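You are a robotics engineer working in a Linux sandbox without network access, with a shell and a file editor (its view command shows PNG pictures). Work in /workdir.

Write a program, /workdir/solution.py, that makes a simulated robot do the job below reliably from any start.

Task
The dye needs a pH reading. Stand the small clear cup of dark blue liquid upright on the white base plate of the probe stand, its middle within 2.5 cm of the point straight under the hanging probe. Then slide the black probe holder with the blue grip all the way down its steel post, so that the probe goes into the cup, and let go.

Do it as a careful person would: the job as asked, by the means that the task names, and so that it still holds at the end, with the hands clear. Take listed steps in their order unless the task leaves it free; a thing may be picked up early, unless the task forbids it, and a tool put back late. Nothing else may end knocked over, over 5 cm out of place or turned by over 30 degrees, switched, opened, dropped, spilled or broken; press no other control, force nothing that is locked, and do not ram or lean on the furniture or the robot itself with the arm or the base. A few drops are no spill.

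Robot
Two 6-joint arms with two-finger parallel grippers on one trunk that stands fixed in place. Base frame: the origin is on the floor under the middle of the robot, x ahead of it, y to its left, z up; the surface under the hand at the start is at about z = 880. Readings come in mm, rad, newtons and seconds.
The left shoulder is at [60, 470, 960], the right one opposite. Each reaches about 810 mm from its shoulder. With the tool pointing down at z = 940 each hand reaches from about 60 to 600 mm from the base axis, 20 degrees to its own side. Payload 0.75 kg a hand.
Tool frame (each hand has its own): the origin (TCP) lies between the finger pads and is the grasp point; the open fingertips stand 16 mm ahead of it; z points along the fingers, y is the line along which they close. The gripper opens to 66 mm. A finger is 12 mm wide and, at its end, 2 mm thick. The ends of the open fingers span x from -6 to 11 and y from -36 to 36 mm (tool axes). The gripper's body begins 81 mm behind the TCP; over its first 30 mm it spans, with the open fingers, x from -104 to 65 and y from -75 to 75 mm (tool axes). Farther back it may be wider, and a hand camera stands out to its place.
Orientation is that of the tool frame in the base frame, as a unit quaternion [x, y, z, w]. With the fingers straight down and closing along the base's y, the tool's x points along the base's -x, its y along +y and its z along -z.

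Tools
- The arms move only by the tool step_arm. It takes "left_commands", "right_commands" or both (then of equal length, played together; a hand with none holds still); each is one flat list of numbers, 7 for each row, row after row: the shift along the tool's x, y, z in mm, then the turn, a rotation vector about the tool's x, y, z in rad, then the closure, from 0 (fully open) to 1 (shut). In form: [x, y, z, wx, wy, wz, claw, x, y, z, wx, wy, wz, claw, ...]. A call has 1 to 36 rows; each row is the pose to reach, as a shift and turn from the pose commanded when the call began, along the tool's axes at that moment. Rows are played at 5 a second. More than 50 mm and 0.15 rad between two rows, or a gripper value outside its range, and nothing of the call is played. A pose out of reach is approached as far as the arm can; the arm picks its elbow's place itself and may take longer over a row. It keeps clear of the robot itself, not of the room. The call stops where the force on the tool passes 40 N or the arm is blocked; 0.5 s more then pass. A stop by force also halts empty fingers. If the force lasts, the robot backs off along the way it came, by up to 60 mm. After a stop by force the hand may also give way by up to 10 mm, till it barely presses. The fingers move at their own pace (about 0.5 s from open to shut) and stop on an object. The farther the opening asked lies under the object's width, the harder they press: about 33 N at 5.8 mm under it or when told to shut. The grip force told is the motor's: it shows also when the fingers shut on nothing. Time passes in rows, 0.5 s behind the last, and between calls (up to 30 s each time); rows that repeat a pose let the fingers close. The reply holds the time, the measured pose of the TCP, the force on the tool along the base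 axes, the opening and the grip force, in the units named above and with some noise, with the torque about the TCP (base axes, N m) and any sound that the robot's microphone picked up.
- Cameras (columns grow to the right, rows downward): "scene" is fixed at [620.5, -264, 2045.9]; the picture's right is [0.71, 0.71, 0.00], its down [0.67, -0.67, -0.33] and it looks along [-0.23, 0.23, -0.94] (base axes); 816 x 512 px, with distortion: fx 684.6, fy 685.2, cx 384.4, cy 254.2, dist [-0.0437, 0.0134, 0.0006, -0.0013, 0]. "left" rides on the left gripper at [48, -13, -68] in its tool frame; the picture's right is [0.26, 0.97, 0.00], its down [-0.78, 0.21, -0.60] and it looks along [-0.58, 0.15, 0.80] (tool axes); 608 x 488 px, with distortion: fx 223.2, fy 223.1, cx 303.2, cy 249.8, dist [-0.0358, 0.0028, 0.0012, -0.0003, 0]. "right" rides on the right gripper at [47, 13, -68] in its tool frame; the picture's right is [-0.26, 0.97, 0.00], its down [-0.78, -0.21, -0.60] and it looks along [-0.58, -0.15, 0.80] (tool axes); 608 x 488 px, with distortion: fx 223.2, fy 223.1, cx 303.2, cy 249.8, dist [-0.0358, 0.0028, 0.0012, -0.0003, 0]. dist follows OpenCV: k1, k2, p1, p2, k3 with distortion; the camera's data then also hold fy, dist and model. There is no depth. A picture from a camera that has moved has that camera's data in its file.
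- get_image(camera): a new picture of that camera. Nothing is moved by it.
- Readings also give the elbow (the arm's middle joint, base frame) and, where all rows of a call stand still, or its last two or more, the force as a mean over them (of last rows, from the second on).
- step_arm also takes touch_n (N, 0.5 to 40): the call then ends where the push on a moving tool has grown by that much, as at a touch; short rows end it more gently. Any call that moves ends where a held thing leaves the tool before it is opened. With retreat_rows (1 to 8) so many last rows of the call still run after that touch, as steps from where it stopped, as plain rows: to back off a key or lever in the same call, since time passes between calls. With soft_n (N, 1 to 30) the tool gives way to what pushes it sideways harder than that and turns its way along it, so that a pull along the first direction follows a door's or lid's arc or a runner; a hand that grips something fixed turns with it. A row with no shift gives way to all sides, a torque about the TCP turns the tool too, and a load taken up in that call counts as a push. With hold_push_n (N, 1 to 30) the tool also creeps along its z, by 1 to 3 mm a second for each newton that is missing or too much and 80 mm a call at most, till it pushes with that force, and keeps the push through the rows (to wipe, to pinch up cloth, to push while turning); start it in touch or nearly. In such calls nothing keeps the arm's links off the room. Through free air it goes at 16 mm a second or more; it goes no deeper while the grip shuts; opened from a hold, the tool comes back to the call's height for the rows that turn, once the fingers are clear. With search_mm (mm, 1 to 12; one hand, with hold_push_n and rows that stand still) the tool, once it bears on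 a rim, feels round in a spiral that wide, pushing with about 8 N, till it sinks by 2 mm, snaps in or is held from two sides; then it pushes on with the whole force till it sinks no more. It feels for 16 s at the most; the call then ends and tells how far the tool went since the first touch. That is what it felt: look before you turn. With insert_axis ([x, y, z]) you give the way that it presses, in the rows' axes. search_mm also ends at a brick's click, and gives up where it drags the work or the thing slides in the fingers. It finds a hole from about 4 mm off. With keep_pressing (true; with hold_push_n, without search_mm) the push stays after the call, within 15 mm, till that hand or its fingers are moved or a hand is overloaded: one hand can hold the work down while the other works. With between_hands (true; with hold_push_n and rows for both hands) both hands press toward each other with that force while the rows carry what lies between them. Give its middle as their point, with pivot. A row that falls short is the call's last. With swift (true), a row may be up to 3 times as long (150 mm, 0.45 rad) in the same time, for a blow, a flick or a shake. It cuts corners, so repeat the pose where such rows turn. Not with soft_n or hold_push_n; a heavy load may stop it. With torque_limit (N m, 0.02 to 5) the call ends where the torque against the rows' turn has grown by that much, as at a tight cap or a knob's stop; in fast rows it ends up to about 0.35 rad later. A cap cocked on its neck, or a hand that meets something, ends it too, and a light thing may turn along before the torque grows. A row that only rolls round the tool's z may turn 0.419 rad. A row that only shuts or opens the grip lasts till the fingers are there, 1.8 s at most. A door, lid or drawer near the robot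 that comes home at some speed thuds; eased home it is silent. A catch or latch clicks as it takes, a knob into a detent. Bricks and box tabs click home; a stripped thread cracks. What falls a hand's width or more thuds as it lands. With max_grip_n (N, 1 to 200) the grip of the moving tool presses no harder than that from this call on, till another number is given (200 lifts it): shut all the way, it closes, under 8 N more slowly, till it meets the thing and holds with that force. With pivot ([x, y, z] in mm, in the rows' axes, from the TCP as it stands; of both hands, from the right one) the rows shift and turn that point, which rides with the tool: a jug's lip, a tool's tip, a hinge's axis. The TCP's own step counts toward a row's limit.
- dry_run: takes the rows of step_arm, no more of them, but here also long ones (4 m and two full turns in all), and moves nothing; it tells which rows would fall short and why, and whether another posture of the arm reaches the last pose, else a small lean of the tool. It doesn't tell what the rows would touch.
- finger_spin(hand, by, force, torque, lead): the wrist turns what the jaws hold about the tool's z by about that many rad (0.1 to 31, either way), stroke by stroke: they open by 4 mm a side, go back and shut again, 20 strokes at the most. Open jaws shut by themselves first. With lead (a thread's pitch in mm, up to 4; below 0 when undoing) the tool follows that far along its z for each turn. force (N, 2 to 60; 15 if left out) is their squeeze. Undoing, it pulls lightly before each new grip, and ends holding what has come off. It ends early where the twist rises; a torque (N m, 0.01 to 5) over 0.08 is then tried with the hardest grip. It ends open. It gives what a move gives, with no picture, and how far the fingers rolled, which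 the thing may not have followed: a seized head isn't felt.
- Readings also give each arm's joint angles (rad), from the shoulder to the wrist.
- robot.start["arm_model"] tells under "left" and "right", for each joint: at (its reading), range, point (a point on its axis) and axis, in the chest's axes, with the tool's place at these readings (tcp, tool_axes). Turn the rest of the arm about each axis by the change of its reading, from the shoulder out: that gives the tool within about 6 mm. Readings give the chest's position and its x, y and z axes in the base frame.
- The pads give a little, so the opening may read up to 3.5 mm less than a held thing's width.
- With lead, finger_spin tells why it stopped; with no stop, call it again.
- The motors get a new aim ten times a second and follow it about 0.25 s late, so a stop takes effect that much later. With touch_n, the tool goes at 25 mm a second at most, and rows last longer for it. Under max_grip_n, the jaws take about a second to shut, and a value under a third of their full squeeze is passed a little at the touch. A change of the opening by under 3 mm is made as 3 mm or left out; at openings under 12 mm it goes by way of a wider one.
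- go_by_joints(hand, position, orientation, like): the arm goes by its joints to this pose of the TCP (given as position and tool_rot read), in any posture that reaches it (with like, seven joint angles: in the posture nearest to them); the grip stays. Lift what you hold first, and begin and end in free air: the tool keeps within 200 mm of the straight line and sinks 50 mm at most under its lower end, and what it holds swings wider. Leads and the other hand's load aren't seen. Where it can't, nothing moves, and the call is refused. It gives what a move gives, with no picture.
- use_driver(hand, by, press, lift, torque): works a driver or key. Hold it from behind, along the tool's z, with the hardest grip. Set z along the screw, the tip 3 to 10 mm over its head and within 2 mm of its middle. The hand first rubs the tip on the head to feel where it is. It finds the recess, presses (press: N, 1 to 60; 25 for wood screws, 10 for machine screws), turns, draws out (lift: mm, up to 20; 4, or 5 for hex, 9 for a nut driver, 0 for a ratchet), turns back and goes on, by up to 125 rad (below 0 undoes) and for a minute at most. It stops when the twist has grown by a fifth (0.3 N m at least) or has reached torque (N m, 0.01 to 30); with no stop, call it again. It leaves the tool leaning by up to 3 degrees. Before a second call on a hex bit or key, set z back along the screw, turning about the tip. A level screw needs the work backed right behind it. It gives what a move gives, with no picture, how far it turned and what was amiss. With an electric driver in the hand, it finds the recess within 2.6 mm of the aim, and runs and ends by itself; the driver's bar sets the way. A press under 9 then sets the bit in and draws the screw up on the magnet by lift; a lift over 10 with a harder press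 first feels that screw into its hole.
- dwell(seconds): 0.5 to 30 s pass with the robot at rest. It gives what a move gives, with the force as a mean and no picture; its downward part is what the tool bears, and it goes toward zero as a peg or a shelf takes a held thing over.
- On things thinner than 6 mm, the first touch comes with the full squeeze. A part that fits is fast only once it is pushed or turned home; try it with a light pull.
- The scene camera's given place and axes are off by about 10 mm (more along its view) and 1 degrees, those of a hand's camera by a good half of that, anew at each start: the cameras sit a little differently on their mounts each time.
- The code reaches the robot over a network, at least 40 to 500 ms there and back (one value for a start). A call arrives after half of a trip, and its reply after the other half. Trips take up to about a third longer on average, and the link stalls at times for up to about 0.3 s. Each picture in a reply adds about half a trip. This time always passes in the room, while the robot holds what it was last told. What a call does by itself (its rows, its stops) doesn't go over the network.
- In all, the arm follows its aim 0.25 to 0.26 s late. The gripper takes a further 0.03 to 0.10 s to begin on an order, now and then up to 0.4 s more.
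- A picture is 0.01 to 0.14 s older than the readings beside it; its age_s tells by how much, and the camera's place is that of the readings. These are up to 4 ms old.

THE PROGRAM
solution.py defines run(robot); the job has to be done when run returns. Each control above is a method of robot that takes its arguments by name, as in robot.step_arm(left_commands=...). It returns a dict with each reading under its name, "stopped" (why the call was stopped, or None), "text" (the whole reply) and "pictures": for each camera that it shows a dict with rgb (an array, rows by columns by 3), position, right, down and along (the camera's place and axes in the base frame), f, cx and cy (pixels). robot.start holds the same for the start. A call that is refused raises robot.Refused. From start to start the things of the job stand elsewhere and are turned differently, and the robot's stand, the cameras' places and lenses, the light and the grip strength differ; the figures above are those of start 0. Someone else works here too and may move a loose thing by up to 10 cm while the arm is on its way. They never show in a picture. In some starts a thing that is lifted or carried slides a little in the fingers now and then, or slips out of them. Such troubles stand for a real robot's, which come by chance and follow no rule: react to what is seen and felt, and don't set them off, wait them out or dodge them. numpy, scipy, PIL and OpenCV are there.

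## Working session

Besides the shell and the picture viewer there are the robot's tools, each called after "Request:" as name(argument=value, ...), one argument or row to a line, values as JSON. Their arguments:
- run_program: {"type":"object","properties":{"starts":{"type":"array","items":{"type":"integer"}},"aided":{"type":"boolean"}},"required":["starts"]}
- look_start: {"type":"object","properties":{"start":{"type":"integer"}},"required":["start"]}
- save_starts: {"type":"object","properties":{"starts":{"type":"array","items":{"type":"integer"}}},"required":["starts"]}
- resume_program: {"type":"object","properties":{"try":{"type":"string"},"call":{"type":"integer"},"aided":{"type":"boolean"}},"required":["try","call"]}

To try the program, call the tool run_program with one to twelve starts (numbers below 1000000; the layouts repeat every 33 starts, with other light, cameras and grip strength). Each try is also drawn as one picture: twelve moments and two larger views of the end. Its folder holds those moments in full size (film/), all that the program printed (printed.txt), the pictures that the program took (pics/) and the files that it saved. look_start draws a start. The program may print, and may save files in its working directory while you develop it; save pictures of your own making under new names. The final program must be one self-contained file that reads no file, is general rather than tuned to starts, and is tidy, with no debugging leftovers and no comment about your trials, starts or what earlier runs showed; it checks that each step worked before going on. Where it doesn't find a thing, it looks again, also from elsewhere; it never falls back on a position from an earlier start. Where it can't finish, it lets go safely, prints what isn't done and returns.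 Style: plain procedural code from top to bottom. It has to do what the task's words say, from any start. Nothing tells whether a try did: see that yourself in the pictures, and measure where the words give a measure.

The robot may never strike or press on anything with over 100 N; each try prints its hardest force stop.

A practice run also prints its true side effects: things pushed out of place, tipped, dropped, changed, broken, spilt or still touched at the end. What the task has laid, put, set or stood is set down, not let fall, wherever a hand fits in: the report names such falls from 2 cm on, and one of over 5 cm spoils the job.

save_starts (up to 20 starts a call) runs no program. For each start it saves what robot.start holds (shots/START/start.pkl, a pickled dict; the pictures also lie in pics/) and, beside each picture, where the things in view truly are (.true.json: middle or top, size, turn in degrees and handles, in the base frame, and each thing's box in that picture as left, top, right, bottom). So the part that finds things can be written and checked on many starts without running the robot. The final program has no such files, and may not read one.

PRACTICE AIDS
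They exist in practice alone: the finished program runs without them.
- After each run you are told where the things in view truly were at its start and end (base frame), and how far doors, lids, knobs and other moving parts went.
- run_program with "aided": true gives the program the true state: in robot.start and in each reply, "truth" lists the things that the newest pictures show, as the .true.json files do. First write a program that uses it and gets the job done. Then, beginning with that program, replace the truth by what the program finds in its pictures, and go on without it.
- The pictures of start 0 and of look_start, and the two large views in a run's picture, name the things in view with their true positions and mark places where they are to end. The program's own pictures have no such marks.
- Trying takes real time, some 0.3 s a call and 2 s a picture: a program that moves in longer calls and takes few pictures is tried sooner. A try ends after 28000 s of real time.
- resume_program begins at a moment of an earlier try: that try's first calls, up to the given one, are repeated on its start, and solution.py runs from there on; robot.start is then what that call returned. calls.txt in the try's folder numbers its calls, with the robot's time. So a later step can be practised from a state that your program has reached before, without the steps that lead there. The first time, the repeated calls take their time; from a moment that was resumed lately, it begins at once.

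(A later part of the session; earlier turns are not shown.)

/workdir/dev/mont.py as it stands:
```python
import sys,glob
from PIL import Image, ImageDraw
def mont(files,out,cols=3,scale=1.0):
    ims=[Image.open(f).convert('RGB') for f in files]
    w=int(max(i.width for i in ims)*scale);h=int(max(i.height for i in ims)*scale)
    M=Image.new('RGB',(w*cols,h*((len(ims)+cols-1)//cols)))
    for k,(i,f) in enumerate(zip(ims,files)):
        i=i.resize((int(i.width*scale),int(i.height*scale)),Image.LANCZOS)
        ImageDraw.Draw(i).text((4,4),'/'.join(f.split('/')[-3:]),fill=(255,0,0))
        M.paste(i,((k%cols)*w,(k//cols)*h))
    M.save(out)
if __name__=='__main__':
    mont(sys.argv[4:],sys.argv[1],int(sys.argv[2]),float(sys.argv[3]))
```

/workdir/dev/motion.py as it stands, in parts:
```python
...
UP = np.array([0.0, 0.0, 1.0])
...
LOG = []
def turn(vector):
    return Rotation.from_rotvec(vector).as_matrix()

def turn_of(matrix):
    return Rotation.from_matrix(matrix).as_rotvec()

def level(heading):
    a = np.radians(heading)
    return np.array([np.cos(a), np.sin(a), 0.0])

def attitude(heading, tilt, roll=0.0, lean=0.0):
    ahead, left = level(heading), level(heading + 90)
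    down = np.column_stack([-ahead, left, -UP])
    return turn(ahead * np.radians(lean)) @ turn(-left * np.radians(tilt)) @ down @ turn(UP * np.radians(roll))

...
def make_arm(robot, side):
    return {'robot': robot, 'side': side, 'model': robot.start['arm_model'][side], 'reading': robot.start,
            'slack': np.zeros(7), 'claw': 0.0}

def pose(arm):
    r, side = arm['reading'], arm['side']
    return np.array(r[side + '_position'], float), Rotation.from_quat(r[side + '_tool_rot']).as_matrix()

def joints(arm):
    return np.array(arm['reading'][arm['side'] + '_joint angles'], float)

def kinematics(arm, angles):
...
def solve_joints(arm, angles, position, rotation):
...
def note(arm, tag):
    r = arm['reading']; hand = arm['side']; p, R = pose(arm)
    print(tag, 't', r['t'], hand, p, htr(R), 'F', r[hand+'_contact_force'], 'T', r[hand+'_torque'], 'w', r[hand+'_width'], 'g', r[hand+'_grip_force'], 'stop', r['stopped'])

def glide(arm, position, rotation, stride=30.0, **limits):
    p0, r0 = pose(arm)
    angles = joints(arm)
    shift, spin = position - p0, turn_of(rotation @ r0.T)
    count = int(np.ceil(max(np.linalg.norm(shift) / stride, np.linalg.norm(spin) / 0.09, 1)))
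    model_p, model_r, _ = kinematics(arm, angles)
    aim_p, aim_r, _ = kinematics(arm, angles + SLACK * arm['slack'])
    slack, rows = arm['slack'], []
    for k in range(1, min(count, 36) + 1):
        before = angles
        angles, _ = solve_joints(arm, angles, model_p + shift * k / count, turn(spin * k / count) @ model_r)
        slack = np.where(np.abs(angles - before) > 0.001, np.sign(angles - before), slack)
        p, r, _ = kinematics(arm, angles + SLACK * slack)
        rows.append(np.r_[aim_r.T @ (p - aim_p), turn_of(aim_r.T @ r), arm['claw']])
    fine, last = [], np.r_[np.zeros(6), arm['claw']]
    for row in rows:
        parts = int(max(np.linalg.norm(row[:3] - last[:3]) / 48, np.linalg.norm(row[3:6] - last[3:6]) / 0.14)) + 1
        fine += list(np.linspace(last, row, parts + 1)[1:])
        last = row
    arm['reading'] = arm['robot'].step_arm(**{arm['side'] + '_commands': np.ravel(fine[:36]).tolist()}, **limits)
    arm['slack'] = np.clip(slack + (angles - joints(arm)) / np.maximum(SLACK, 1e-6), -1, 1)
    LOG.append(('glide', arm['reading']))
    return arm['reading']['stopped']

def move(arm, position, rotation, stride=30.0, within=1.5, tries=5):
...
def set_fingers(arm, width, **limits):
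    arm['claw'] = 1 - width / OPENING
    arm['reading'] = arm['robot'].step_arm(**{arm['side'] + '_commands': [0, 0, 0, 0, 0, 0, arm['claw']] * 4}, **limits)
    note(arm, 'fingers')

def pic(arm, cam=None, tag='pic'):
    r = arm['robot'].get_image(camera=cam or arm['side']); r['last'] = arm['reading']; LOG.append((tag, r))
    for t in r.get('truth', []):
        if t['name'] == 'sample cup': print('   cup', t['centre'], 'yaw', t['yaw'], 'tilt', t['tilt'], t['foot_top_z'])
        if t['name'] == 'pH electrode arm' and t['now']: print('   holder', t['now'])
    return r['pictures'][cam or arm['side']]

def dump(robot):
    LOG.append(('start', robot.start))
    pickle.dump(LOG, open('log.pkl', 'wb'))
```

View /workdir/pics/m.png

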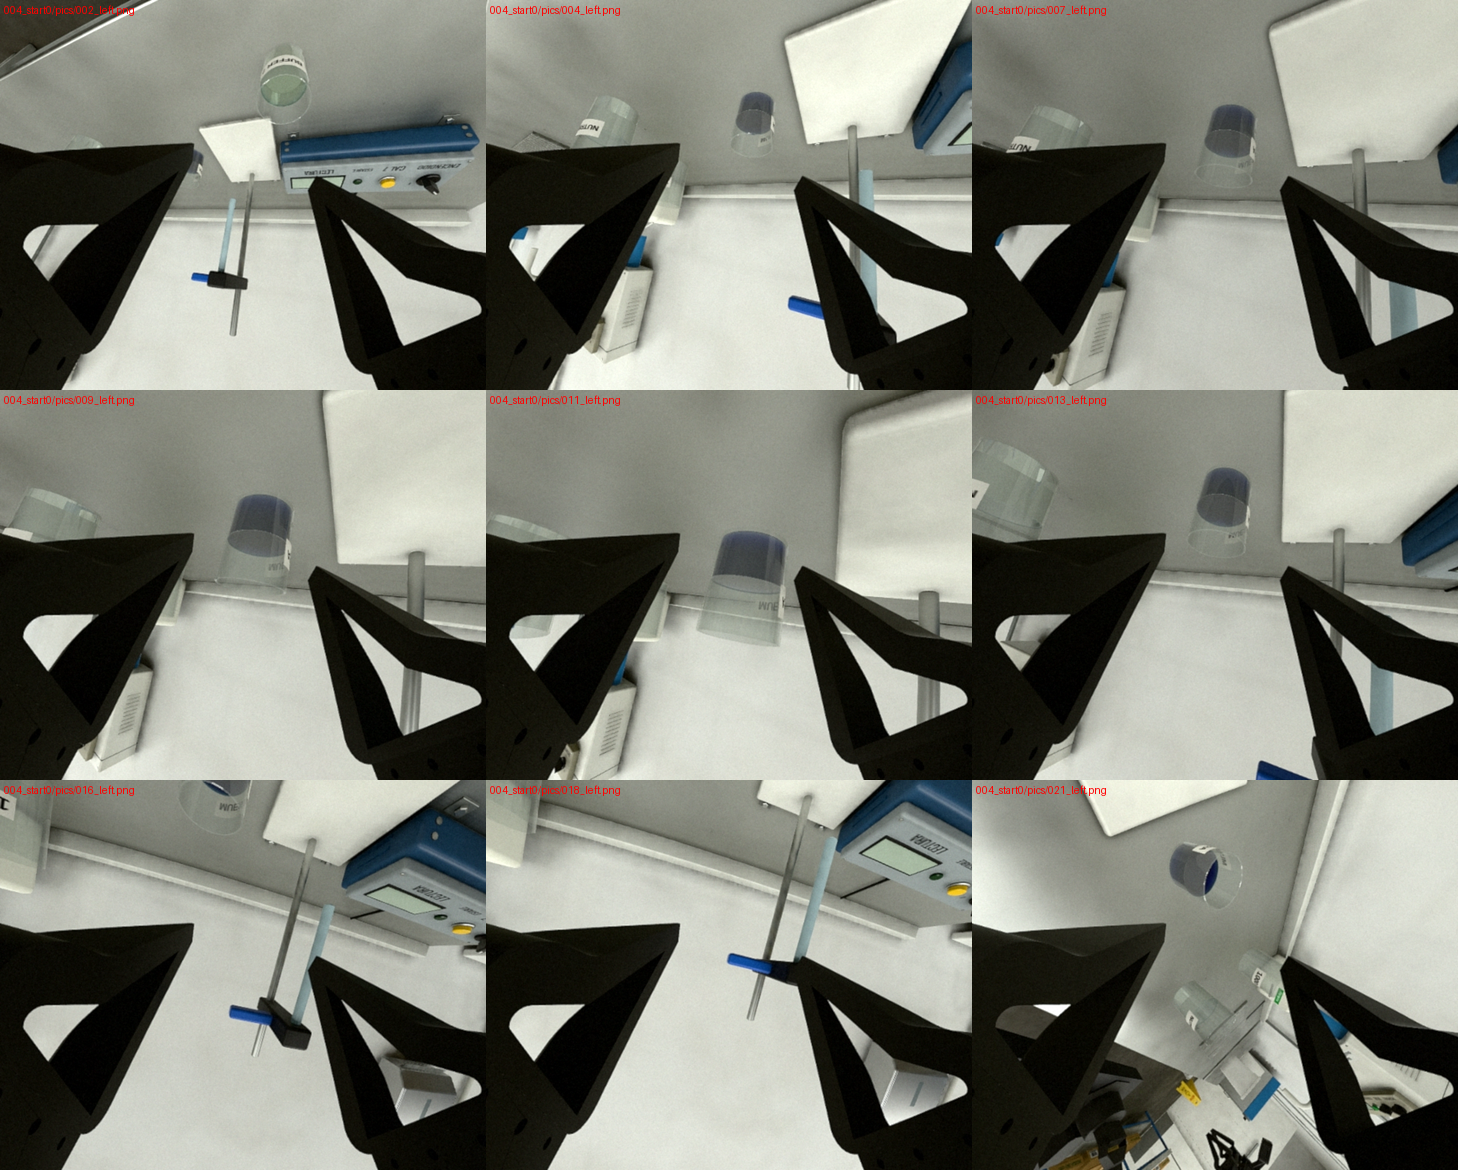

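```bash
cd /workdir; cat > dev/ik1.py <<'E'
import sys; sys.path.insert(0,'dev')
from motion import *
np.set_printoptions(suppress=True,precision=2,linewidth=200)
class R: start=pickle.load(open('shots/0/start.pkl','rb'))
L=make_arm(R,'left'); print(np.array(L['model']['range']).T); print(np.array(L['model']['axis'])); print(np.array(L['model']['point']), L['model']['tcp'], L['model']['at'])
def path(q,p,Rm):
    p0,r0,_=kinematics(L,q); s=turn_of(Rm@r0.T); worst=0; big=0
    for k in np.linspace(0,1,21)[1:]:
        q2,e=solve_joints(L,q,p0+(p-p0)*k,turn(s*k)@r0); worst=max(worst,e); big=max(big,np.abs(q2-q).max()); q=q2
    return q,round(worst,1),round(big,2)
for G in ([566,120,892],[566,220,892],[616,220,892],[616,170,892]):
    G=np.array(G,float); print(G)
    q=joints(L)
    for name,p,Rm in [('view',[400,100,1050],attitude(-45,45)),('place',G+[0,-33,85],attitude(-25,45)),('back',G+[-110,-20,130],attitude(-25,45)),('pre',G+[-100,-55,290],attitude(0,90,-90)),('grip',G+[40,-52,290],attitude(0,90,-90)),('down',G+[40,-52,160],attitude(0,90,-90)),('out',G+[-100,-52,170],attitude(0,90,-90))]:
        q,w,b=path(q,np.array(p,float),Rm); print('  ',name,q,w,b)
print(attitude(0,90,-90))
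E
python3 dev/ik1.py; ls runs/009_start0/pics | head -20
```

```text
[[-3.05 -1.82  0.    0.03 -3.05 -1.83 -3.05]
 [ 3.05  1.22  0.    3.11  3.05  2.2   3.05]]
[[ 0.    0.   -1.  ]
 [-0.    1.    0.  ]
 [ 0.    0.    0.  ]
 [-0.    1.    0.  ]
 [-0.95 -0.   -0.32]
 [-0.    1.   -0.  ]
 [ 0.01  0.    1.  ]]
[[ 60.  470.  -48. ]
 [ 60.  470.    0. ]
 [ 60.  470.    0. ]
 [ 17.1 470.  302.8]
 [206.8 470.1 366.2]
 [301.6 470.1 397.9]
 [300.9 470.1 293.2]] [300.3, 470.1, 198.2] [-0.00052, -0.33667, 0.0, 1.58511, 0.00035, 1.90031, 0.00244]
[566. 120. 892.]
   view [ 0.84  0.03  0.    1.76 -0.08  0.56  0.11] 0.0 0.07
   place [ 0.71  0.54  0.    1.26 -0.34  0.6   0.48] 0.0 0.04
   back [ 0.86  0.21  0.    1.62 -0.51  0.63  0.73] 0.0 0.02
   pre [ 1.1   0.34  0.    1.36 -1.64  1.1   3.05] 47.2 0.2
   grip [ 0.86  0.66  0.    0.84 -1.51  0.86  3.04] 8.0 0.04
   down [ 0.86  0.73  0.    1.14 -1.82  0.9   3.05] 96.2 0.03
   out [ 1.1   0.46  0.    1.59 -1.8   1.15  3.05] 124.0 0.03
[566. 220. 892.]
   view [ 0.84  0.03  0.    1.76 -0.08  0.56  0.11] 0.0 0.07
   place [ 0.53  0.35  0.    1.58 -0.16  0.44  0.22] 0.0 0.02
   back [ 0.67 -0.01  0.    1.91 -0.35  0.49  0.47] 0.0 0.02
   pre [ 0.98  0.06  0.    1.76 -1.73  1.    3.05] 76.3 0.29
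   grip [ 0.72  0.36  0.    1.33 -1.71  0.73  3.05] 54.4 0.03
   down [ 0.72  0.5   0.    1.57 -2.06  0.84  3.05] 154.0 0.02
   out [ 0.97  0.22  0.    1.98 -1.95  1.1   3.05] 161.9 0.03
[616. 220. 892.]
   view [ 0.84  0.03  0.    1.76 -0.08  0.56  0.11] 0.0 0.07
   place [ 0.48  0.49  0.    1.35 -0.06  0.52  0.09] 0.0 0.04
   back [ 0.58  0.12  0.    1.75 -0.22  0.51  0.3 ] 0.0 0.03
   pre [ 0.87  0.16  0.    1.63 -1.75  0.89  3.05] 73.1 0.35
   grip [ 0.65  0.51  0.    1.09 -1.61  0.65  3.05] 30.1 0.04
   down [ 0.65  0.62  0.    1.35 -2.04  0.75  3.05] 138.6 0.03
   out [ 0.87  0.3   0.    1.85 -2.01  1.    3.05] 160.1 0.03
[616. 170. 892.]
   view [ 0.84  0.03  0.    1.76 -0.08  0.56  0.11] 0.0 0.07
   place [ 0.57  0.58  0.    1.19 -0.17  0.59  0.23] 0.0 0.05
   back [ 0.69  0.21  0.    1.62 -0.33  0.57  0.46] 0.0 0.03
   pre [ 0.95  0.29  0.    1.45 -1.69  0.95  3.05] 57.1 0.26
   grip [ 0.73  0.66  0.    0.84 -1.49  0.73  3.03] 9.9 0.05
   down [ 0.73  0.73  0.    1.15 -1.9   0.78  3.05] 106.2 0.03
   out [ 0.94  0.41  0.    1.67 -1.91  1.03  3.05] 139.6 0.04
[[-0. -0.  1.]
 [-1.  0. -0.]
 [-0. -1. -0.]]
000_left.json
000_left.png
000_right.json
000_right.png
000_scene.json
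000_scene.png
012_left.json
012_left.png
014_left.json
014_left.png
019_left.json
019_left.png
025_left.json
025_left.png
029_left.json
029_left.png
033_left.json
033_left.png
036_left.json
036_left.png
```

```bash
cd /workdir; cat > dev/e7.py <<'E'
def truth(L, name):
    r = L['robot'].get_image(camera='scene')
    return [t for t in r['truth'] if t['name'] == name][0]
def run(robot):
    T = {t['name']: t for t in robot.start['truth']}
    cup = np.array(T['sample cup']['centre']); G = np.array(T['pH meter stand']['top'])
    L = make_arm(robot, 'left')
    h = np.degrees(np.arctan2(cup[1] - 470, cup[0] - 60)) - 3
    R = attitude(h, 45, 0, 2)
    grasp = np.array([cup[0], cup[1], 965 - 16]) - R @ [9, 0, 16] - 33.5 * level(h + 90) + 8 * level(h)
    move(L, grasp - 150 * level(h) + 120 * UP + 33 * level(h + 90), R, within=10); pic(L)
    move(L, grasp - 110 * level(h) + 70 * UP + 33 * level(h + 90), R, within=5); pic(L)
    move(L, grasp - 50 * level(h) + 35 * UP + 20 * level(h + 90), R, within=3); pic(L)
    set_fingers(L, 30); pic(L)
    move(L, grasp + 35 * UP, R, 15, within=3); pic(L)
    print(glide(L, grasp + 20 * UP, R, 5), glide(L, grasp, R, 4)); note(L, 'down'); pic(L)
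    set_fingers(L, 0); pic(L)
    move(L, grasp + 22 * UP, R, 8, within=4); pic(L)
    c = np.array(truth(L, 'sample cup')['centre']); p, r = pose(L)
    held = r.T @ (c - 42.5 * UP - p)
    R2 = attitude(-20, 45, 0, 2)
    put = G - R2 @ held
    move(L, put + 10 * UP + [-50, -110, 0], R2, 15, within=4); pic(L)
    move(L, put + 10 * UP, R2, 12, within=3); pic(L); pic(L, 'scene')
    for dz in (3, 0, -3, -6):
        glide(L, put + dz * UP, R2, 2); note(L, 'lower %d' % dz); pic(L)
    set_fingers(L, 28); pic(L)
    move(L, put + 30 * UP, R2, 6, within=5); pic(L)
    move(L, put + 45 * UP - 110 * level(-20), R2, 15, within=8); pic(L)
    set_fingers(L, 66); pic(L)
    free = G + [-190, 20, 270]
    move(L, free, attitude(-20, 60), 30, within=15); pic(L)
    R3 = attitude(0, 90, -90); pre = G + [-110, -52, 290]
    q, e = solve_joints(L, np.array([0.9, 0.3, 0, 1.4, 1.5, -0.9, 0.0]), pre, R3); print(q, e)
    r = robot.go_by_joints(hand='left', position=pre.tolist(), orientation=Rotation.from_matrix(R3).as_quat().tolist(), like=q.tolist())
    print(r['text']); L['reading'] = r; L['slack'] = np.zeros(7); note(L, 'joints'); print(joints(L)); pic(L)
    move(L, G + [-40, -52, 290], R3, 20, within=3); pic(L)
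    move(L, G + [38, -52, 290], R3, 15, within=2); pic(L); pic(L, 'scene')
    set_fingers(L, 0, max_grip_n=12); pic(L)
    for dz in (10, 20, 40, 70, 100, 120, 128, 135):
        glide(L, G + [38, -52, 290 - dz], R3, 6); note(L, 'slide %d' % dz); pic(L)
    set_fingers(L, 50); pic(L)
    move(L, G + [-110, -52, 175], R3, 15, within=8); pic(L); pic(L, 'scene')
    dump(robot)
E
cat dev/motion.py dev/e7.py > solution.py
```

```text
(no output)
```

Request:
run_program(
  starts=[0],
  aided=true,
)

```text
start 0: the program ran to its end; ended at 78 s after 88 calls; force stops 0; side effects: none; picture: runs/010_start0/film.png
truly, at the start (base frame, mm): sample cup middle [587.0, 71.0, 923.0], turned 140.0 degrees; pH meter stand top [566.0, 220.0, 892.0], turned -90.0 degrees; pH electrode arm middle [614.0, 215.0, 1174.0], slid to 0.0 (shut 0.0, open 122.0); buffer cup middle [416.0, 332.0, 923.0], turned -90.0 degrees; buffer bottle cap middle [466.0, 760.0, 1043.0], turned -90.0 degrees; flower food jug middle [496.0, -220.0, 950.0], turned -90.0 degrees; buffer bottle middle [466.0, 760.0, 964.0], turned -90.0 degrees; pH meter calibrate button middle [642.0, 529.0, 959.0], slid to -0.0 (shut 0.0, open 4.0); pH meter power switch middle [642.0, 601.0, 963.0], turned to 0.0 degrees (shut 0.0, open 90.0)
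truly, at the end (base frame, mm): sample cup middle [568.0, 220.0, 935.0], turned 157.0 degrees; pH meter stand top [566.0, 220.0, 892.0], turned -90.0 degrees; pH electrode arm middle [614.0, 215.0, 1052.0], slid to 122.0 (shut 0.0, open 122.0); buffer cup middle [416.0, 332.0, 923.0], turned -90.0 degrees; flower food jug middle [496.0, -220.0, 950.0], turned -90.0 degrees; pH meter calibrate button middle [642.0, 529.0, 959.0], slid to -0.0 (shut 0.0, open 4.0)
truly, parts that move: pH electrode arm slides from 0 (shut) to 122 (open) mm: 0 at the start, 0 to 122 on the way, 122 at the end; pH meter calibrate button slides from 0 (shut) to 4 (open) mm: -0 at the start, -0 to -0 on the way, -0 at the end; pH meter power switch turns from 0 (shut) to 90 (open) degrees: 0 at the start, 0 to 0 on the way, 0 at the end
0, 220.0, 935.0] yaw 157.0 tilt 0 [892.0, 977.0]
   cup [568.0, 220.0, 935.0] yaw 157.0 tilt 0 [892.0, 977.0]
fingers t 60.8 left [ 606.2  166.9 1181.6] [ -0.1  89.7 -91. ] F [-10.0, 9.0, -0.1] T [0.09, 0.14, -0.22] w 14.8 g 9.9 stop None
   cup [568.0, 220.0, 935.0] yaw 157.0 tilt 0 [892.0, 977.0]
slide 10 t 61.9 left [ 604.4  168.  1170.4] [ -0.1  90.2 -89.9] F [26.8, -18.8, 0.0] T [-0.13, 0.19, -0.51] w 15.0 g 11.2 stop None
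   cup [568.0, 220.0, 935.0] yaw 157.0 tilt 0 [892.0, 977.0]
   holder 11.5
slide 20 t 62.9 left [ 603.4  168.9 1163.9] [ -0.2  91.  -89.7] F [11.4, -5.8, 7.5] T [-0.16, 0.24, -0.46] w 14.8 g 9.8 stop None
   cup [568.0, 220.0, 935.0] yaw 157.0 tilt 0 [892.0, 977.0]
   holder 18.2
slide 40 t 64.5 left [ 602.9  169.1 1142.2] [  0.1  90.3 -89.9] F [8.5, -4.5, 7.4] T [0.0, 0.13, -0.45] w 14.7 g 9.7 stop None
   cup [568.0, 220.0, 935.0] yaw 157.0 tilt 0 [892.0, 977.0]
   holder 40.2
slide 70 t 66.4 left [ 602.4  169.3 1110.2] [  0.2  90.2 -89.9] F [6.8, -3.7, 7.7] T [-0.16, 0.32, -0.43] w 14.7 g 9.7 stop None
   cup [568.0, 220.0, 935.0] yaw 157.0 tilt 0 [892.0, 977.0]
   holder 72.1
slide 100 t 68.1 left [ 601.9  169.6 1080.4] [  0.2  90.3 -89.9] F [2.9, -2.1, 7.2] T [-0.09, 0.3, -0.45] w 14.8 g 9.9 stop None
   cup [568.0, 220.0, 935.0] yaw 157.0 tilt 0 [892.0, 977.0]
   holder 102.3
slide 120 t 69.5 left [ 601.9  169.6 1060.7] [  0.3  90.3 -89.7] F [-0.6, -1.1, 8.0] T [-0.08, 0.36, -0.37] w 14.8 g 10.5 stop None
   cup [568.0, 220.0, 935.0] yaw 157.0 tilt 0 [892.0, 977.0]
   holder 122.0
slide 128 t 70.6 left [ 602.7  169.1 1060.3] [  0.1  90.5 -90.1] F [-22.4, 13.5, 5.3] T [-0.09, -0.15, 0.4] w 15.0 g 10.6 stop None
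   cup [568.0, 220.0, 935.0] yaw 157.0 tilt 0 [892.0, 977.0]
   holder 122.0
slide 135 t 71.9 left [ 603.1  169.2 1060. ] [  0.1  91.7 -90.1] F [1.4, -2.6, 16.0] T [-0.09, 0.31, -0.24] w 15.0 g 10.4 stop None
   cup [568.0, 220.0, 935.0] yaw 157.0 tilt 0 [892.0, 977.0]
   holder 122.0
fingers t 73.8 left [ 603.   168.9 1060.3] [  0.1  91.8 -90.1] F [-1.6, 0.0, 0.6] T [-0.06, 0.15, -0.02] w 49.9 g 0.1 stop None
   cup [568.0, 220.0, 935.0] yaw 157.0 tilt 0 [892.0, 977.0]
   holder 122.0
move t 77.5 left [ 453.3  171.4 1062. ] [  0.3  89.9 -89.5] F [0.6, 0.2, -10.0] T [-0.03, -0.31, 0.26] w 49.9 g 0.1 stop None
      [([-0.6, 5.3, -24.5], 2.0), ([-2.7, 3.4, -5.0], 0.6)]
   cup [568.0, 220.0, 935.0] yaw 157.0 tilt 0 [892.0, 977.0]
   holder 122.0
   cup [568.0, 220.0, 935.0] yaw 157.0 tilt 0 [892.0, 977.0]
   holder 122.0
```

```bash
cd /workdir; cut -c1-220 runs/010_start0/printed.txt | head -90; ls runs/010_start0/pics/*.png
```

```text
move t 3.0 left [ 474.5  164.2 1080.1] [-38.1  43.9   3.2] F [-11.6, 9.2, -3.9] T [0.28, 0.3, 0.01] w 66.0 g 0.0 stop None
      [([0.6, -0.7, -6.6], 1.2)]
   cup [587.0, 71.0, 923.0] yaw 140.0 tilt 0 [880.0, 965.0]
move t 6.1 left [ 505.5  139.9 1038.8] [-37.8  44.9   3.7] F [3.5, -4.9, -6.8] T [0.07, -0.01, 0.0] w 66.0 g 0.1 stop None
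      [([2.3, -2.8, -6.9], 0.5), ([-0.8, 0.0, -12.8], 1.6), ([1.0, 0.8, 2.1], 0.7)]
   cup [587.0, 71.0, 923.0] yaw 140.0 tilt 0 [880.0, 965.0]
move t 9.7 left [ 541.9   91.  1001.3] [-37.9  44.7   3.1] F [0.9, 0.1, -9.2] T [-0.26, -0.27, 0.03] w 66.0 g 0.0 stop None
      [([0.8, -1.4, 4.9], 0.9), ([-1.4, 0.1, -3.3], 1.1), ([0.2, 1.2, -4.5], 0.4), ([-0.1, 0.5, -0.4], 0.3)]
   cup [587.0, 71.0, 923.0] yaw 140.0 tilt 0 [880.0, 965.0]
fingers t 11.4 left [ 542.1   90.9 1003.2] [-37.8  44.8   3.3] F [1.4, 0.2, -8.8] T [-0.29, -0.28, -0.06] w 30.0 g 0.1 stop None
   cup [587.0, 71.0, 923.0] yaw 140.0 tilt 0 [880.0, 965.0]
move t 12.9 left [ 568.2   41.9 1001.5] [-37.8  44.7   3.2] F [-18.1, 17.4, -5.6] T [-0.28, -0.24, -0.02] w 30.0 g 0.1 stop None
      [([0.9, -1.0, -0.2], 0.4)]
   cup [587.0, 71.0, 923.0] yaw 140.0 tilt 0 [880.0, 965.0]
None None
down t 15.9 left [566.8  42.7 964.2] [-38.1  45.1   3.2] F [2.5, -3.1, 7.7] T [0.31, 0.37, 0.01] w 30.0 g 0.1 stop None
   cup [587.0, 71.0, 923.0] yaw 140.0 tilt 0 [880.0, 965.0]
fingers t 17.8 left [567.3  43.2 963.6] [-38.1  45.    3.1] F [-4.9, 3.7, 5.3] T [0.16, 0.1, 0.01] w 6.0 g 32.5 stop None
   cup [587.0, 69.0, 923.0] yaw 137.0 tilt 1 [880.0, 967.0]
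move t 20.3 left [567.8  43.5 988.4] [-37.6  44.6   3.6] F [-0.2, -1.3, -11.2] T [-0.37, -0.3, 0.0] w 5.9 g 32.6 stop None
      [([-0.6, -0.5, -12.1], 1.2), ([0.5, 0.6, -0.3], 0.7)]
   cup [588.0, 70.0, 948.0] yaw 137.0 tilt 1 [905.0, 992.0]
move t 23.6 left [504.4  80.7 986.4] [-18.1  45.3   2.6] F [1.9, -3.7, 3.7] T [0.15, 0.28, 0.2] w 5.9 g 33.0 stop None
      [([-2.7, 1.2, 4.4], 0.6), ([-1.2, -0.7, 8.8], 0.8), ([-1.1, 0.7, 2.2], 0.3)]
   cup [515.0, 112.0, 946.0] yaw 158.0 tilt 1 [902.0, 989.0]
move t 27.2 left [554.9 190.5 984.4] [-17.8  44.8   3. ] F [1.6, 1.2, -12.8] T [-0.41, -0.24, -0.12] w 5.9 g 32.5 stop None
      [([-1.5, -0.6, -5.5], 1.0), ([-0.6, 0.5, 0.2], 0.3)]
   cup [565.0, 222.0, 944.0] yaw 158.0 tilt 1 [901.0, 987.0]
   cup [565.0, 222.0, 944.0] yaw 158.0 tilt 1 [901.0, 987.0]
lower 3 t 28.8 left [554.7 190.2 977.2] [-18.   45.3   3. ] F [2.6, -1.4, 5.6] T [0.19, 0.38, 0.14] w 5.9 g 33.1 stop None
   cup [565.0, 222.0, 936.0] yaw 157.0 tilt 1 [893.0, 980.0]
lower 0 t 29.9 left [555.9 187.7 976.2] [-18.6  45.2   3.1] F [-14.9, 9.8, -1.4] T [0.23, 0.23, 0.13] w 5.9 g 33.1 stop None
   cup [567.0, 219.0, 935.0] yaw 157.0 tilt 1 [892.0, 979.0]
lower -3 t 31.2 left [556.4 187.9 975.5] [-18.6  46.    3. ] F [8.9, -6.5, 13.8] T [0.53, 0.96, 0.22] w 5.9 g 33.6 stop None
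   cup [568.0, 219.0, 935.0] yaw 157.0 tilt 1 [891.0, 979.0]
lower -6 t 32.6 left [556.4 188.4 975.6] [-18.3  46.2   2.8] F [5.6, -5.4, 10.0] T [0.16, 0.03, -0.01] w 5.9 g 32.9 stop None
   cup [568.0, 219.0, 935.0] yaw 157.0 tilt 1 [891.0, 979.0]
fingers t 34.5 left [557.5 189.  976.4] [-17.7  46.4   3.1] F [0.2, 0.1, 1.3] T [-0.01, 0.1, 0.05] w 27.9 g 0.1 stop None
   cup [568.0, 220.0, 935.0] yaw 157.0 tilt 0 [892.0, 977.0]
move t 37.2 left [ 552.3  191.4 1005.2] [-18.4  44.6   1.7] F [-19.4, 14.0, -7.3] T [-0.35, -0.4, -0.02] w 27.9 g 0.3 stop None
      [([-3.4, 1.3, -7.0], 2.2), ([-3.2, 1.4, 1.0], 1.0)]
   cup [568.0, 220.0, 935.0] yaw 157.0 tilt 0 [892.0, 977.0]
move t 39.5 left [ 451.9  230.7 1024.3] [-17.5  45.8   3.3] F [14.0, -8.6, -0.4] T [-0.35, -0.2, -0.17] w 27.9 g 0.0 stop None
      [([-0.2, 3.0, 5.1], 0.8)]
   cup [568.0, 220.0, 935.0] yaw 157.0 tilt 0 [892.0, 977.0]
fingers t 42.4 left [ 450.6  230.1 1023.7] [-17.8  45.4   2.7] F [-2.5, 1.1, -3.2] T [-0.23, -0.24, -0.14] w 65.9 g 0.0 stop None
   cup [568.0, 220.0, 935.0] yaw 157.0 tilt 0 [892.0, 977.0]
move t 44.4 left [ 371.4  243.5 1171.6] [-19.9  62.    0.5] F [4.7, -0.2, -8.3] T [-0.25, -0.23, -0.27] w 65.9 g 0.0 stop None
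      [([-4.6, 3.5, 9.6], 2.1)]
   cup [568.0, 220.0, 935.0] yaw 157.0 tilt 0 [892.0, 977.0]
[ 0.9946627   0.03488351  0.          1.79126779  1.40782154 -1.01480612
  0.30127296] 0.009505932693896359
t: 47.6
left_position: [456.3, 168.3, 1175.2]
left_tool_rot: [-0.5, 0.507, -0.497, 0.497]
left_contact_force: [-6.4, 13.8, -3.9]
left_torque: [0.0, 0.05, -0.5]
left_width: 65.9
left_grip_force: 0.1
left_joint angles: [0.991, 0.035, 0.0, 1.808, 1.408, -1.004, 0.307]
left_elbow: [98.0, 412.0, 1257.8]
right_position: [300.9, -469.4, 1158.6]
right_tool_rot: [0.002, 1.0, 0.001, -0.003]
right_contact_force: [-0.6, -0.2, -0.1]
right_torque: [-0.02, -0.01, 0.03]
right_width: 66.0
right_grip_force: 0.0
right_joint angles: [0.0, -0.335, 0.0, 1.581, 0.002, 1.901, 0.003]
right_elbow: [18.0, -469.9, 1263.0]
chest position: [-0.0, 0.1, 960.0]
chest axes: [[1.0, 0.0, 0.0], [0.0, 1.0, 0.0], [0.0, 0.0, 1.0]]
joints t 47.6 left [ 456.3  168.3 1175.2] [ -0.4  89.3 -89.6] F [-6.4, 13.8, -3.9] T [0.0, 0.05, -0.5] w 65.9 g 0.1 stop None
[ 0.991  0.035  0.     1.808  1.408 -1.004  0.307]
   cup [568.0, 220.0, 935.0] yaw 157.0 tilt 0 [892.0, 977.0]
move t 50.7 left [ 525.9  168.3 1183.1] [  0.1  89.9 -89.8] F [11.8, -15.8, 0.5] T [0.04, -0.04, 0.3] w 65.9 g 0.1 stop None
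      [([2.3, -3.7, -6.0], 0.9), ([2.9, -3.6, -5.6], 0.9), ([-0.1, 0.3, 1.1], 0.2)]
   cup [568.0, 220.0, 935.0] yaw 157.0 tilt 0 [892.0, 977.0]
move t 55.6 left [ 603.9  167.8 1184.6] [ -0.2  90.2 -90.5] F [-15.2, 11.3, -4.4] T [0.1, -0.12, 0.4] w 65.9 g 0.1 stop None
      [([2.0, 1.5, -0.7], 0.4), ([1.5, -0.4, -4.9], 0.5), ([-0.2, 1.4, 2.1], 0.7), ([-1.3, -1.5, 0.9], 0.4), ([-0.1, -0.2, 2.6], 0.6)]
   cup [568.0, 220.0, 935.0] yaw 157.0 tilt 0 [892.0, 977.0]
   cup [568.0, 220.0, 935.0] yaw 157.0 tilt 0 [892.0, 977.0]
fingers t 60.8 left [ 606.2  166.9 1181.6] [ -0.1  89.7 -91. ] F [-10.0, 9.0, -0.1] T [0.09, 0.14, -0.22] w 14.8 g 9.9 stop None
   cup [568.0, 220.0, 935.0] yaw 157.0 tilt 0 [892.0, 977.0]
slide 10 t 61.9 left [ 604.4  168.  1170.4] [ -0.1  90.2 -89.9] F [26.8, -18.8, 0.0] T [-0.13, 0.19, -0.51] w 15.0 g 11.2 stop None
   cup [568.0, 220.0, 935.0] yaw 157.0 tilt 0 [892.0, 977.0]
   holder 11.5
slide 20 t 62.9 left [ 603.4  168.9 1163.9] [ -0.2  91.  -89.7] F [11.4, -5.8, 7.5] T [-0.16, 0.24, -0.46] w 14.8 g 9.8 stop None
   cup [568.0, 220.0, 935.0] yaw 157.0 tilt 0 [892.0, 977.0]
   holder 18.2
slide 40 t 64.5 left [ 602.9  169.1 1142.2] [  0.1  90.3 -89.9] F [8.5, -4.5, 7.4] T [0.0, 0.13, -0.45] w 14.7 g 9.7 stop None
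runs/010_start0/pics/000_left.png
runs/010_start0/pics/000_right.png
runs/010_start0/pics/000_scene.png
runs/010_start0/pics/002_left.png
runs/010_start0/pics/007_left.png
runs/010_start0/pics/012_left.png
runs/010_start0/pics/015_left.png
runs/010_start0/pics/017_left.png
runs/010_start0/pics/020_left.png
runs/010_start0/pics/023_left.png
runs/010_start0/pics/026_left.png
runs/010_start0/pics/027_scene.png
runs/010_start0/pics/031_left.png
runs/010_start0/pics/035_left.png
runs/010_start0/pics/036_scene.png
runs/010_start0/pics/038_left.png
runs/010_start0/pics/040_left.png
runs/010_start0/pics/042_left.png
runs/010_start0/pics/045_left.png
runs/010_start0/pics/047_left.png
runs/010_start0/pics/050_left.png
runs/010_start0/pics/053_left.png
runs/010_start0/pics/055_left.png
runs/010_start0/pics/057_left.png
runs/010_start0/pics/060_left.png
runs/010_start0/pics/064_left.png
runs/010_start0/pics/071_left.png
runs/010_start0/pics/072_scene.png
runs/010_start0/pics/075_left.png
runs/010_start0/pics/077_left.png
runs/010_start0/pics/079_left.png
runs/010_start0/pics/081_left.png
runs/010_start0/pics/084_left.png
runs/010_start0/pics/086_left.png
runs/010_start0/pics/088_left.png
runs/010_start0/pics/090_left.png
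runs/010_start0/pics/093_left.png
runs/010_start0/pics/095_left.png
runs/010_start0/pics/099_left.png
runs/010_start0/pics/100_scene.png
```

View /workdir/runs/010_start0/film.png

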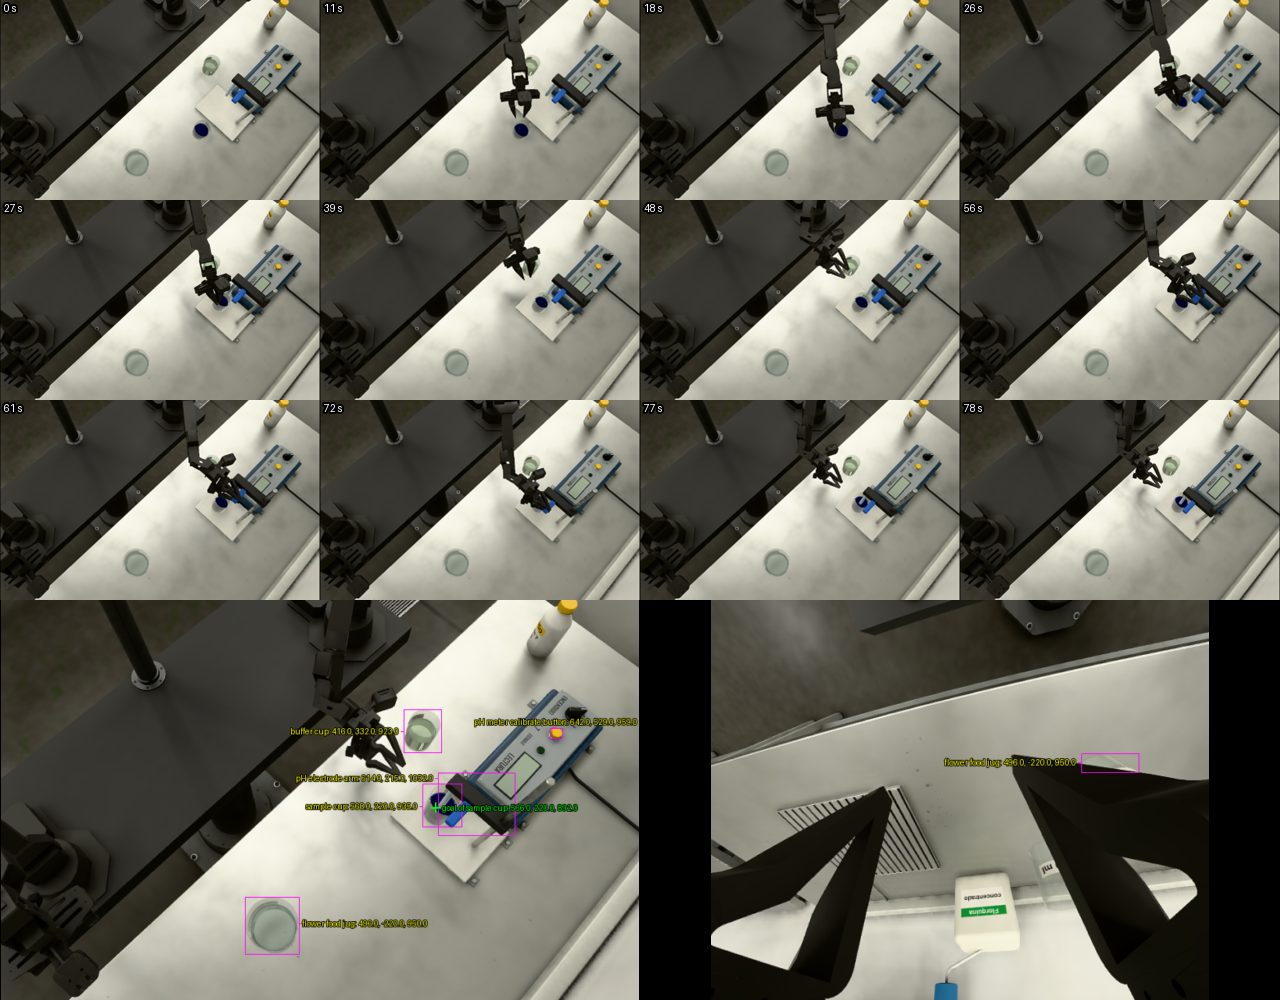

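```bash
cd /workdir; python3 dev/mont.py pics/m.png 4 0.7 runs/010_start0/pics/0{02,07,12,17,23,26,31,35,50,53,55,57,60,64,71,99}_left.png
```

```text
(no output)
```

View /workdir/pics/m.png

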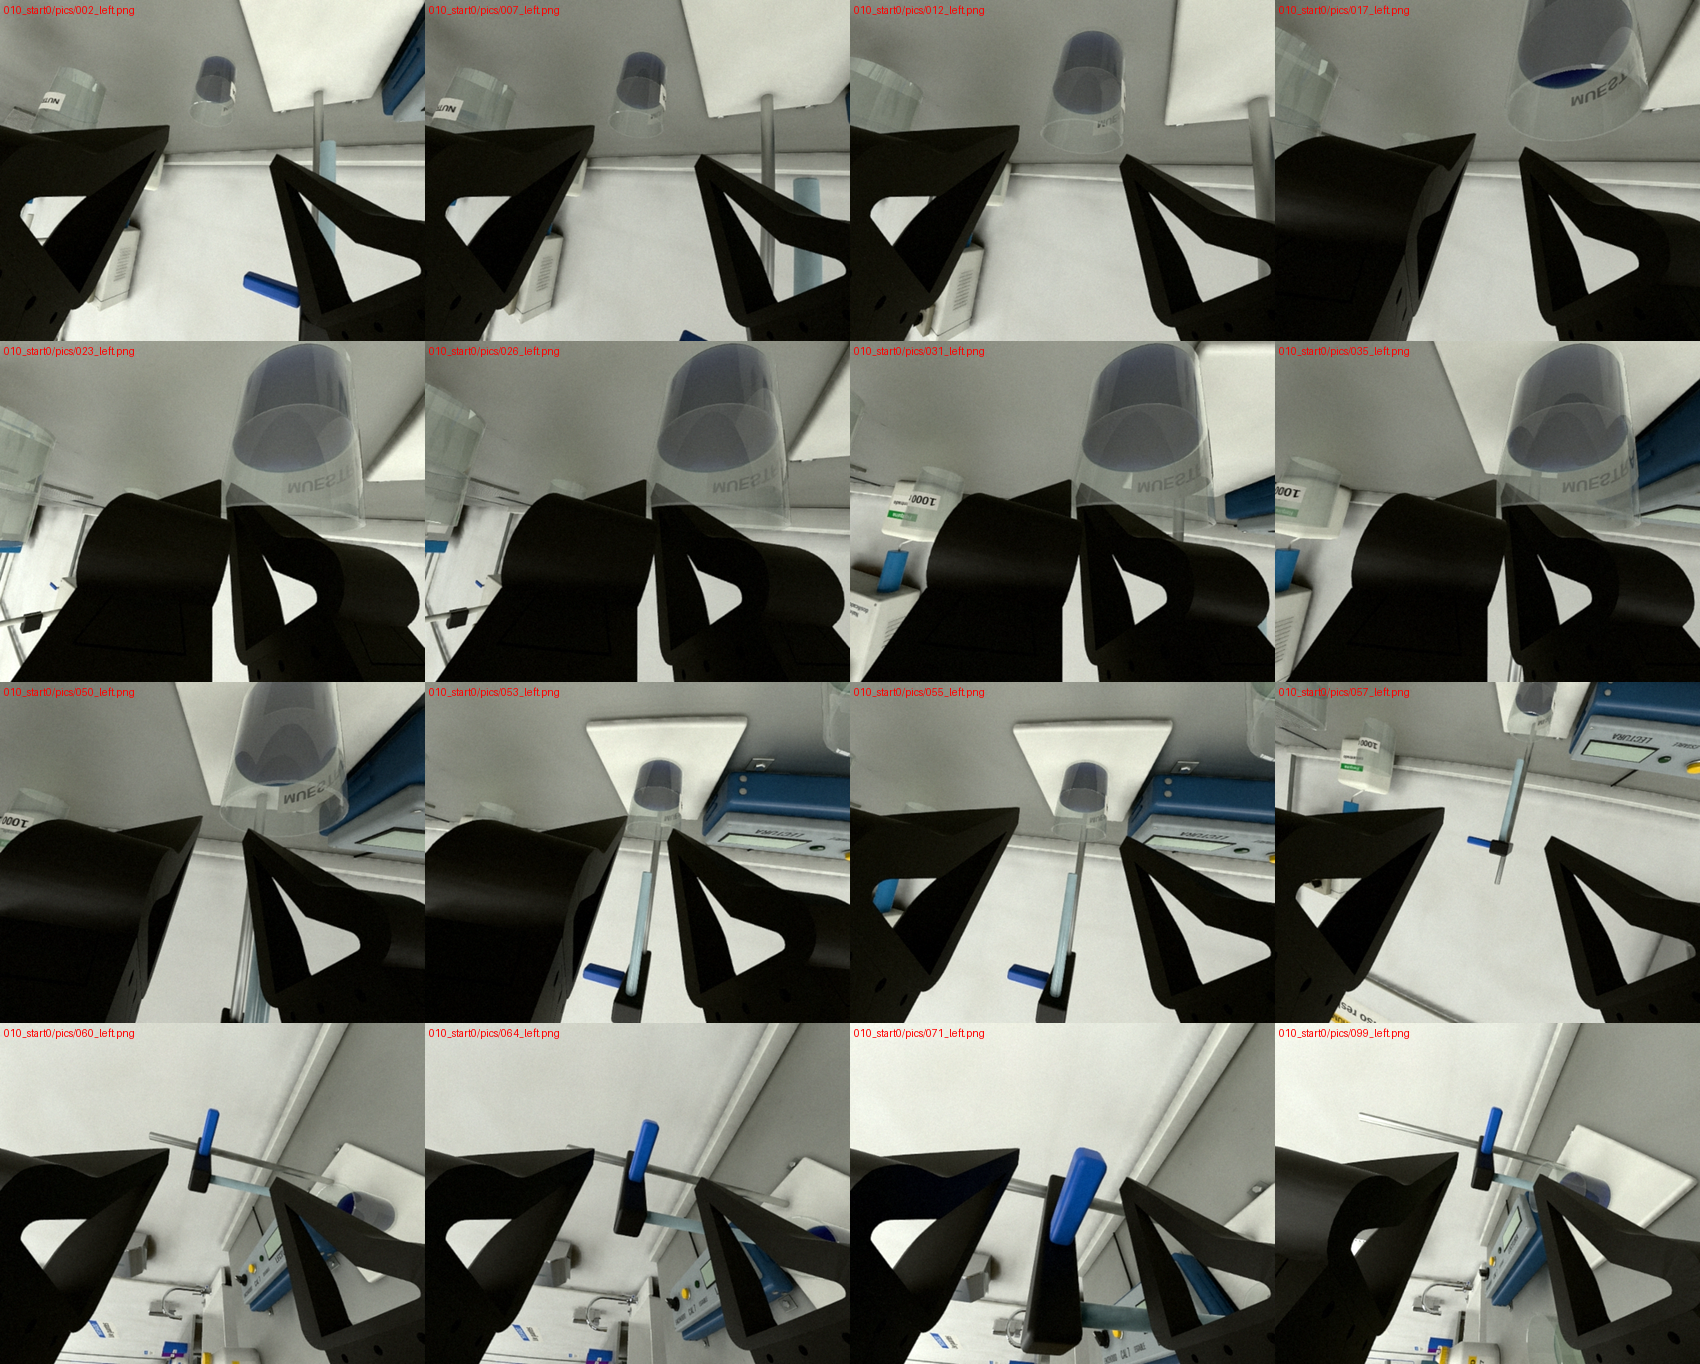

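```bash
cd /workdir; python3 - <<'E'
s=open('dev/motion.py').read()
s=s.replace("""    LOG.append(('glide', arm['reading']))
""","""    LOG.append(('glide', dict(arm['reading'], side=arm['side'], rows=np.array(fine[:36]), planned=angles, goal=(position, rotation))))
""")
open('dev/motion.py','w').write(s)
E
cat > dev/e8.py <<'E'
def run(robot):
    T = {t['name']: t for t in robot.start['truth']}
    cup = np.array(T['sample cup']['centre']); G = np.array(T['pH meter stand']['top'])
    L = make_arm(robot, 'left')
    far = np.hypot(cup[0] - 60, cup[1] - 470) > 700
    A = make_arm(robot, 'right') if far else L
    s = -1 if far else 1
    h = np.degrees(np.arctan2(cup[1] - 470 * s, cup[0] - 60))
    R = attitude(h, 35 if far else 47, 0, 2 * s)
    grasp = np.array([cup[0], cup[1], 965 - 16]) - R @ [9, 0, 16] - s * 33.5 * level(h + 90) + 8 * level(h)
    lift = 40 if far else 0
    move(A, grasp - 150 * level(h) + (125 + lift) * UP + s * 33 * level(h + 90), R, within=10); pic(A, tag='cup1')
    move(A, grasp - 100 * level(h) + (75 + lift) * UP + s * 33 * level(h + 90), R, within=5); pic(A, tag='cup2')
    move(A, grasp - 55 * level(h) + (45 + lift) * UP + s * 20 * level(h + 90), R, within=3); pic(A, tag='cup3')
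    move(A, grasp - 100 * level(h) + 150 * UP, R, within=10)
    if far:
        move(A, np.array([300, -470, 1160.]), attitude(0, 20), within=30)
    R2 = attitude(-10, 47, 0, 2)
    move(L, G + [-150, -20, 200], R2, within=10); pic(L, tag='stand1')
    move(L, G + [-120, -20, 140], R2, within=5); pic(L, tag='stand2')
    set_fingers(L, 6)
    move(L, G + [-115, -120, 135], R2, within=5); pic(L, tag='gate')
    set_fingers(L, 66)
    move(L, G + [-190, 20, 270], attitude(-20, 60), 30, within=15); pic(L, tag='stand3')
    R3 = attitude(0, 90, -90); pre = G + [-120, -52, 290]
    q, e = solve_joints(L, np.array([0.9, 0.3, 0, 1.4, 1.5, -0.9, 0.0]), pre, R3)
    r = robot.go_by_joints(hand='left', position=pre.tolist(), orientation=Rotation.from_matrix(R3).as_quat().tolist(), like=q.tolist())
    LOG.append(('joints', dict(r, side='left', planned=q)))
    L['reading'] = r; L['slack'] = np.zeros(7); pic(L, tag='grip1')
    move(L, G + [-40, -52, 290], R3, 20, within=3); pic(L, tag='grip2')
    move(L, G + [-110, -52, 175], R3, 15, within=8); pic(L, tag='grip3')
    dump(robot)
E
cat dev/motion.py dev/e8.py > solution.py
```

```text
(no output)
```

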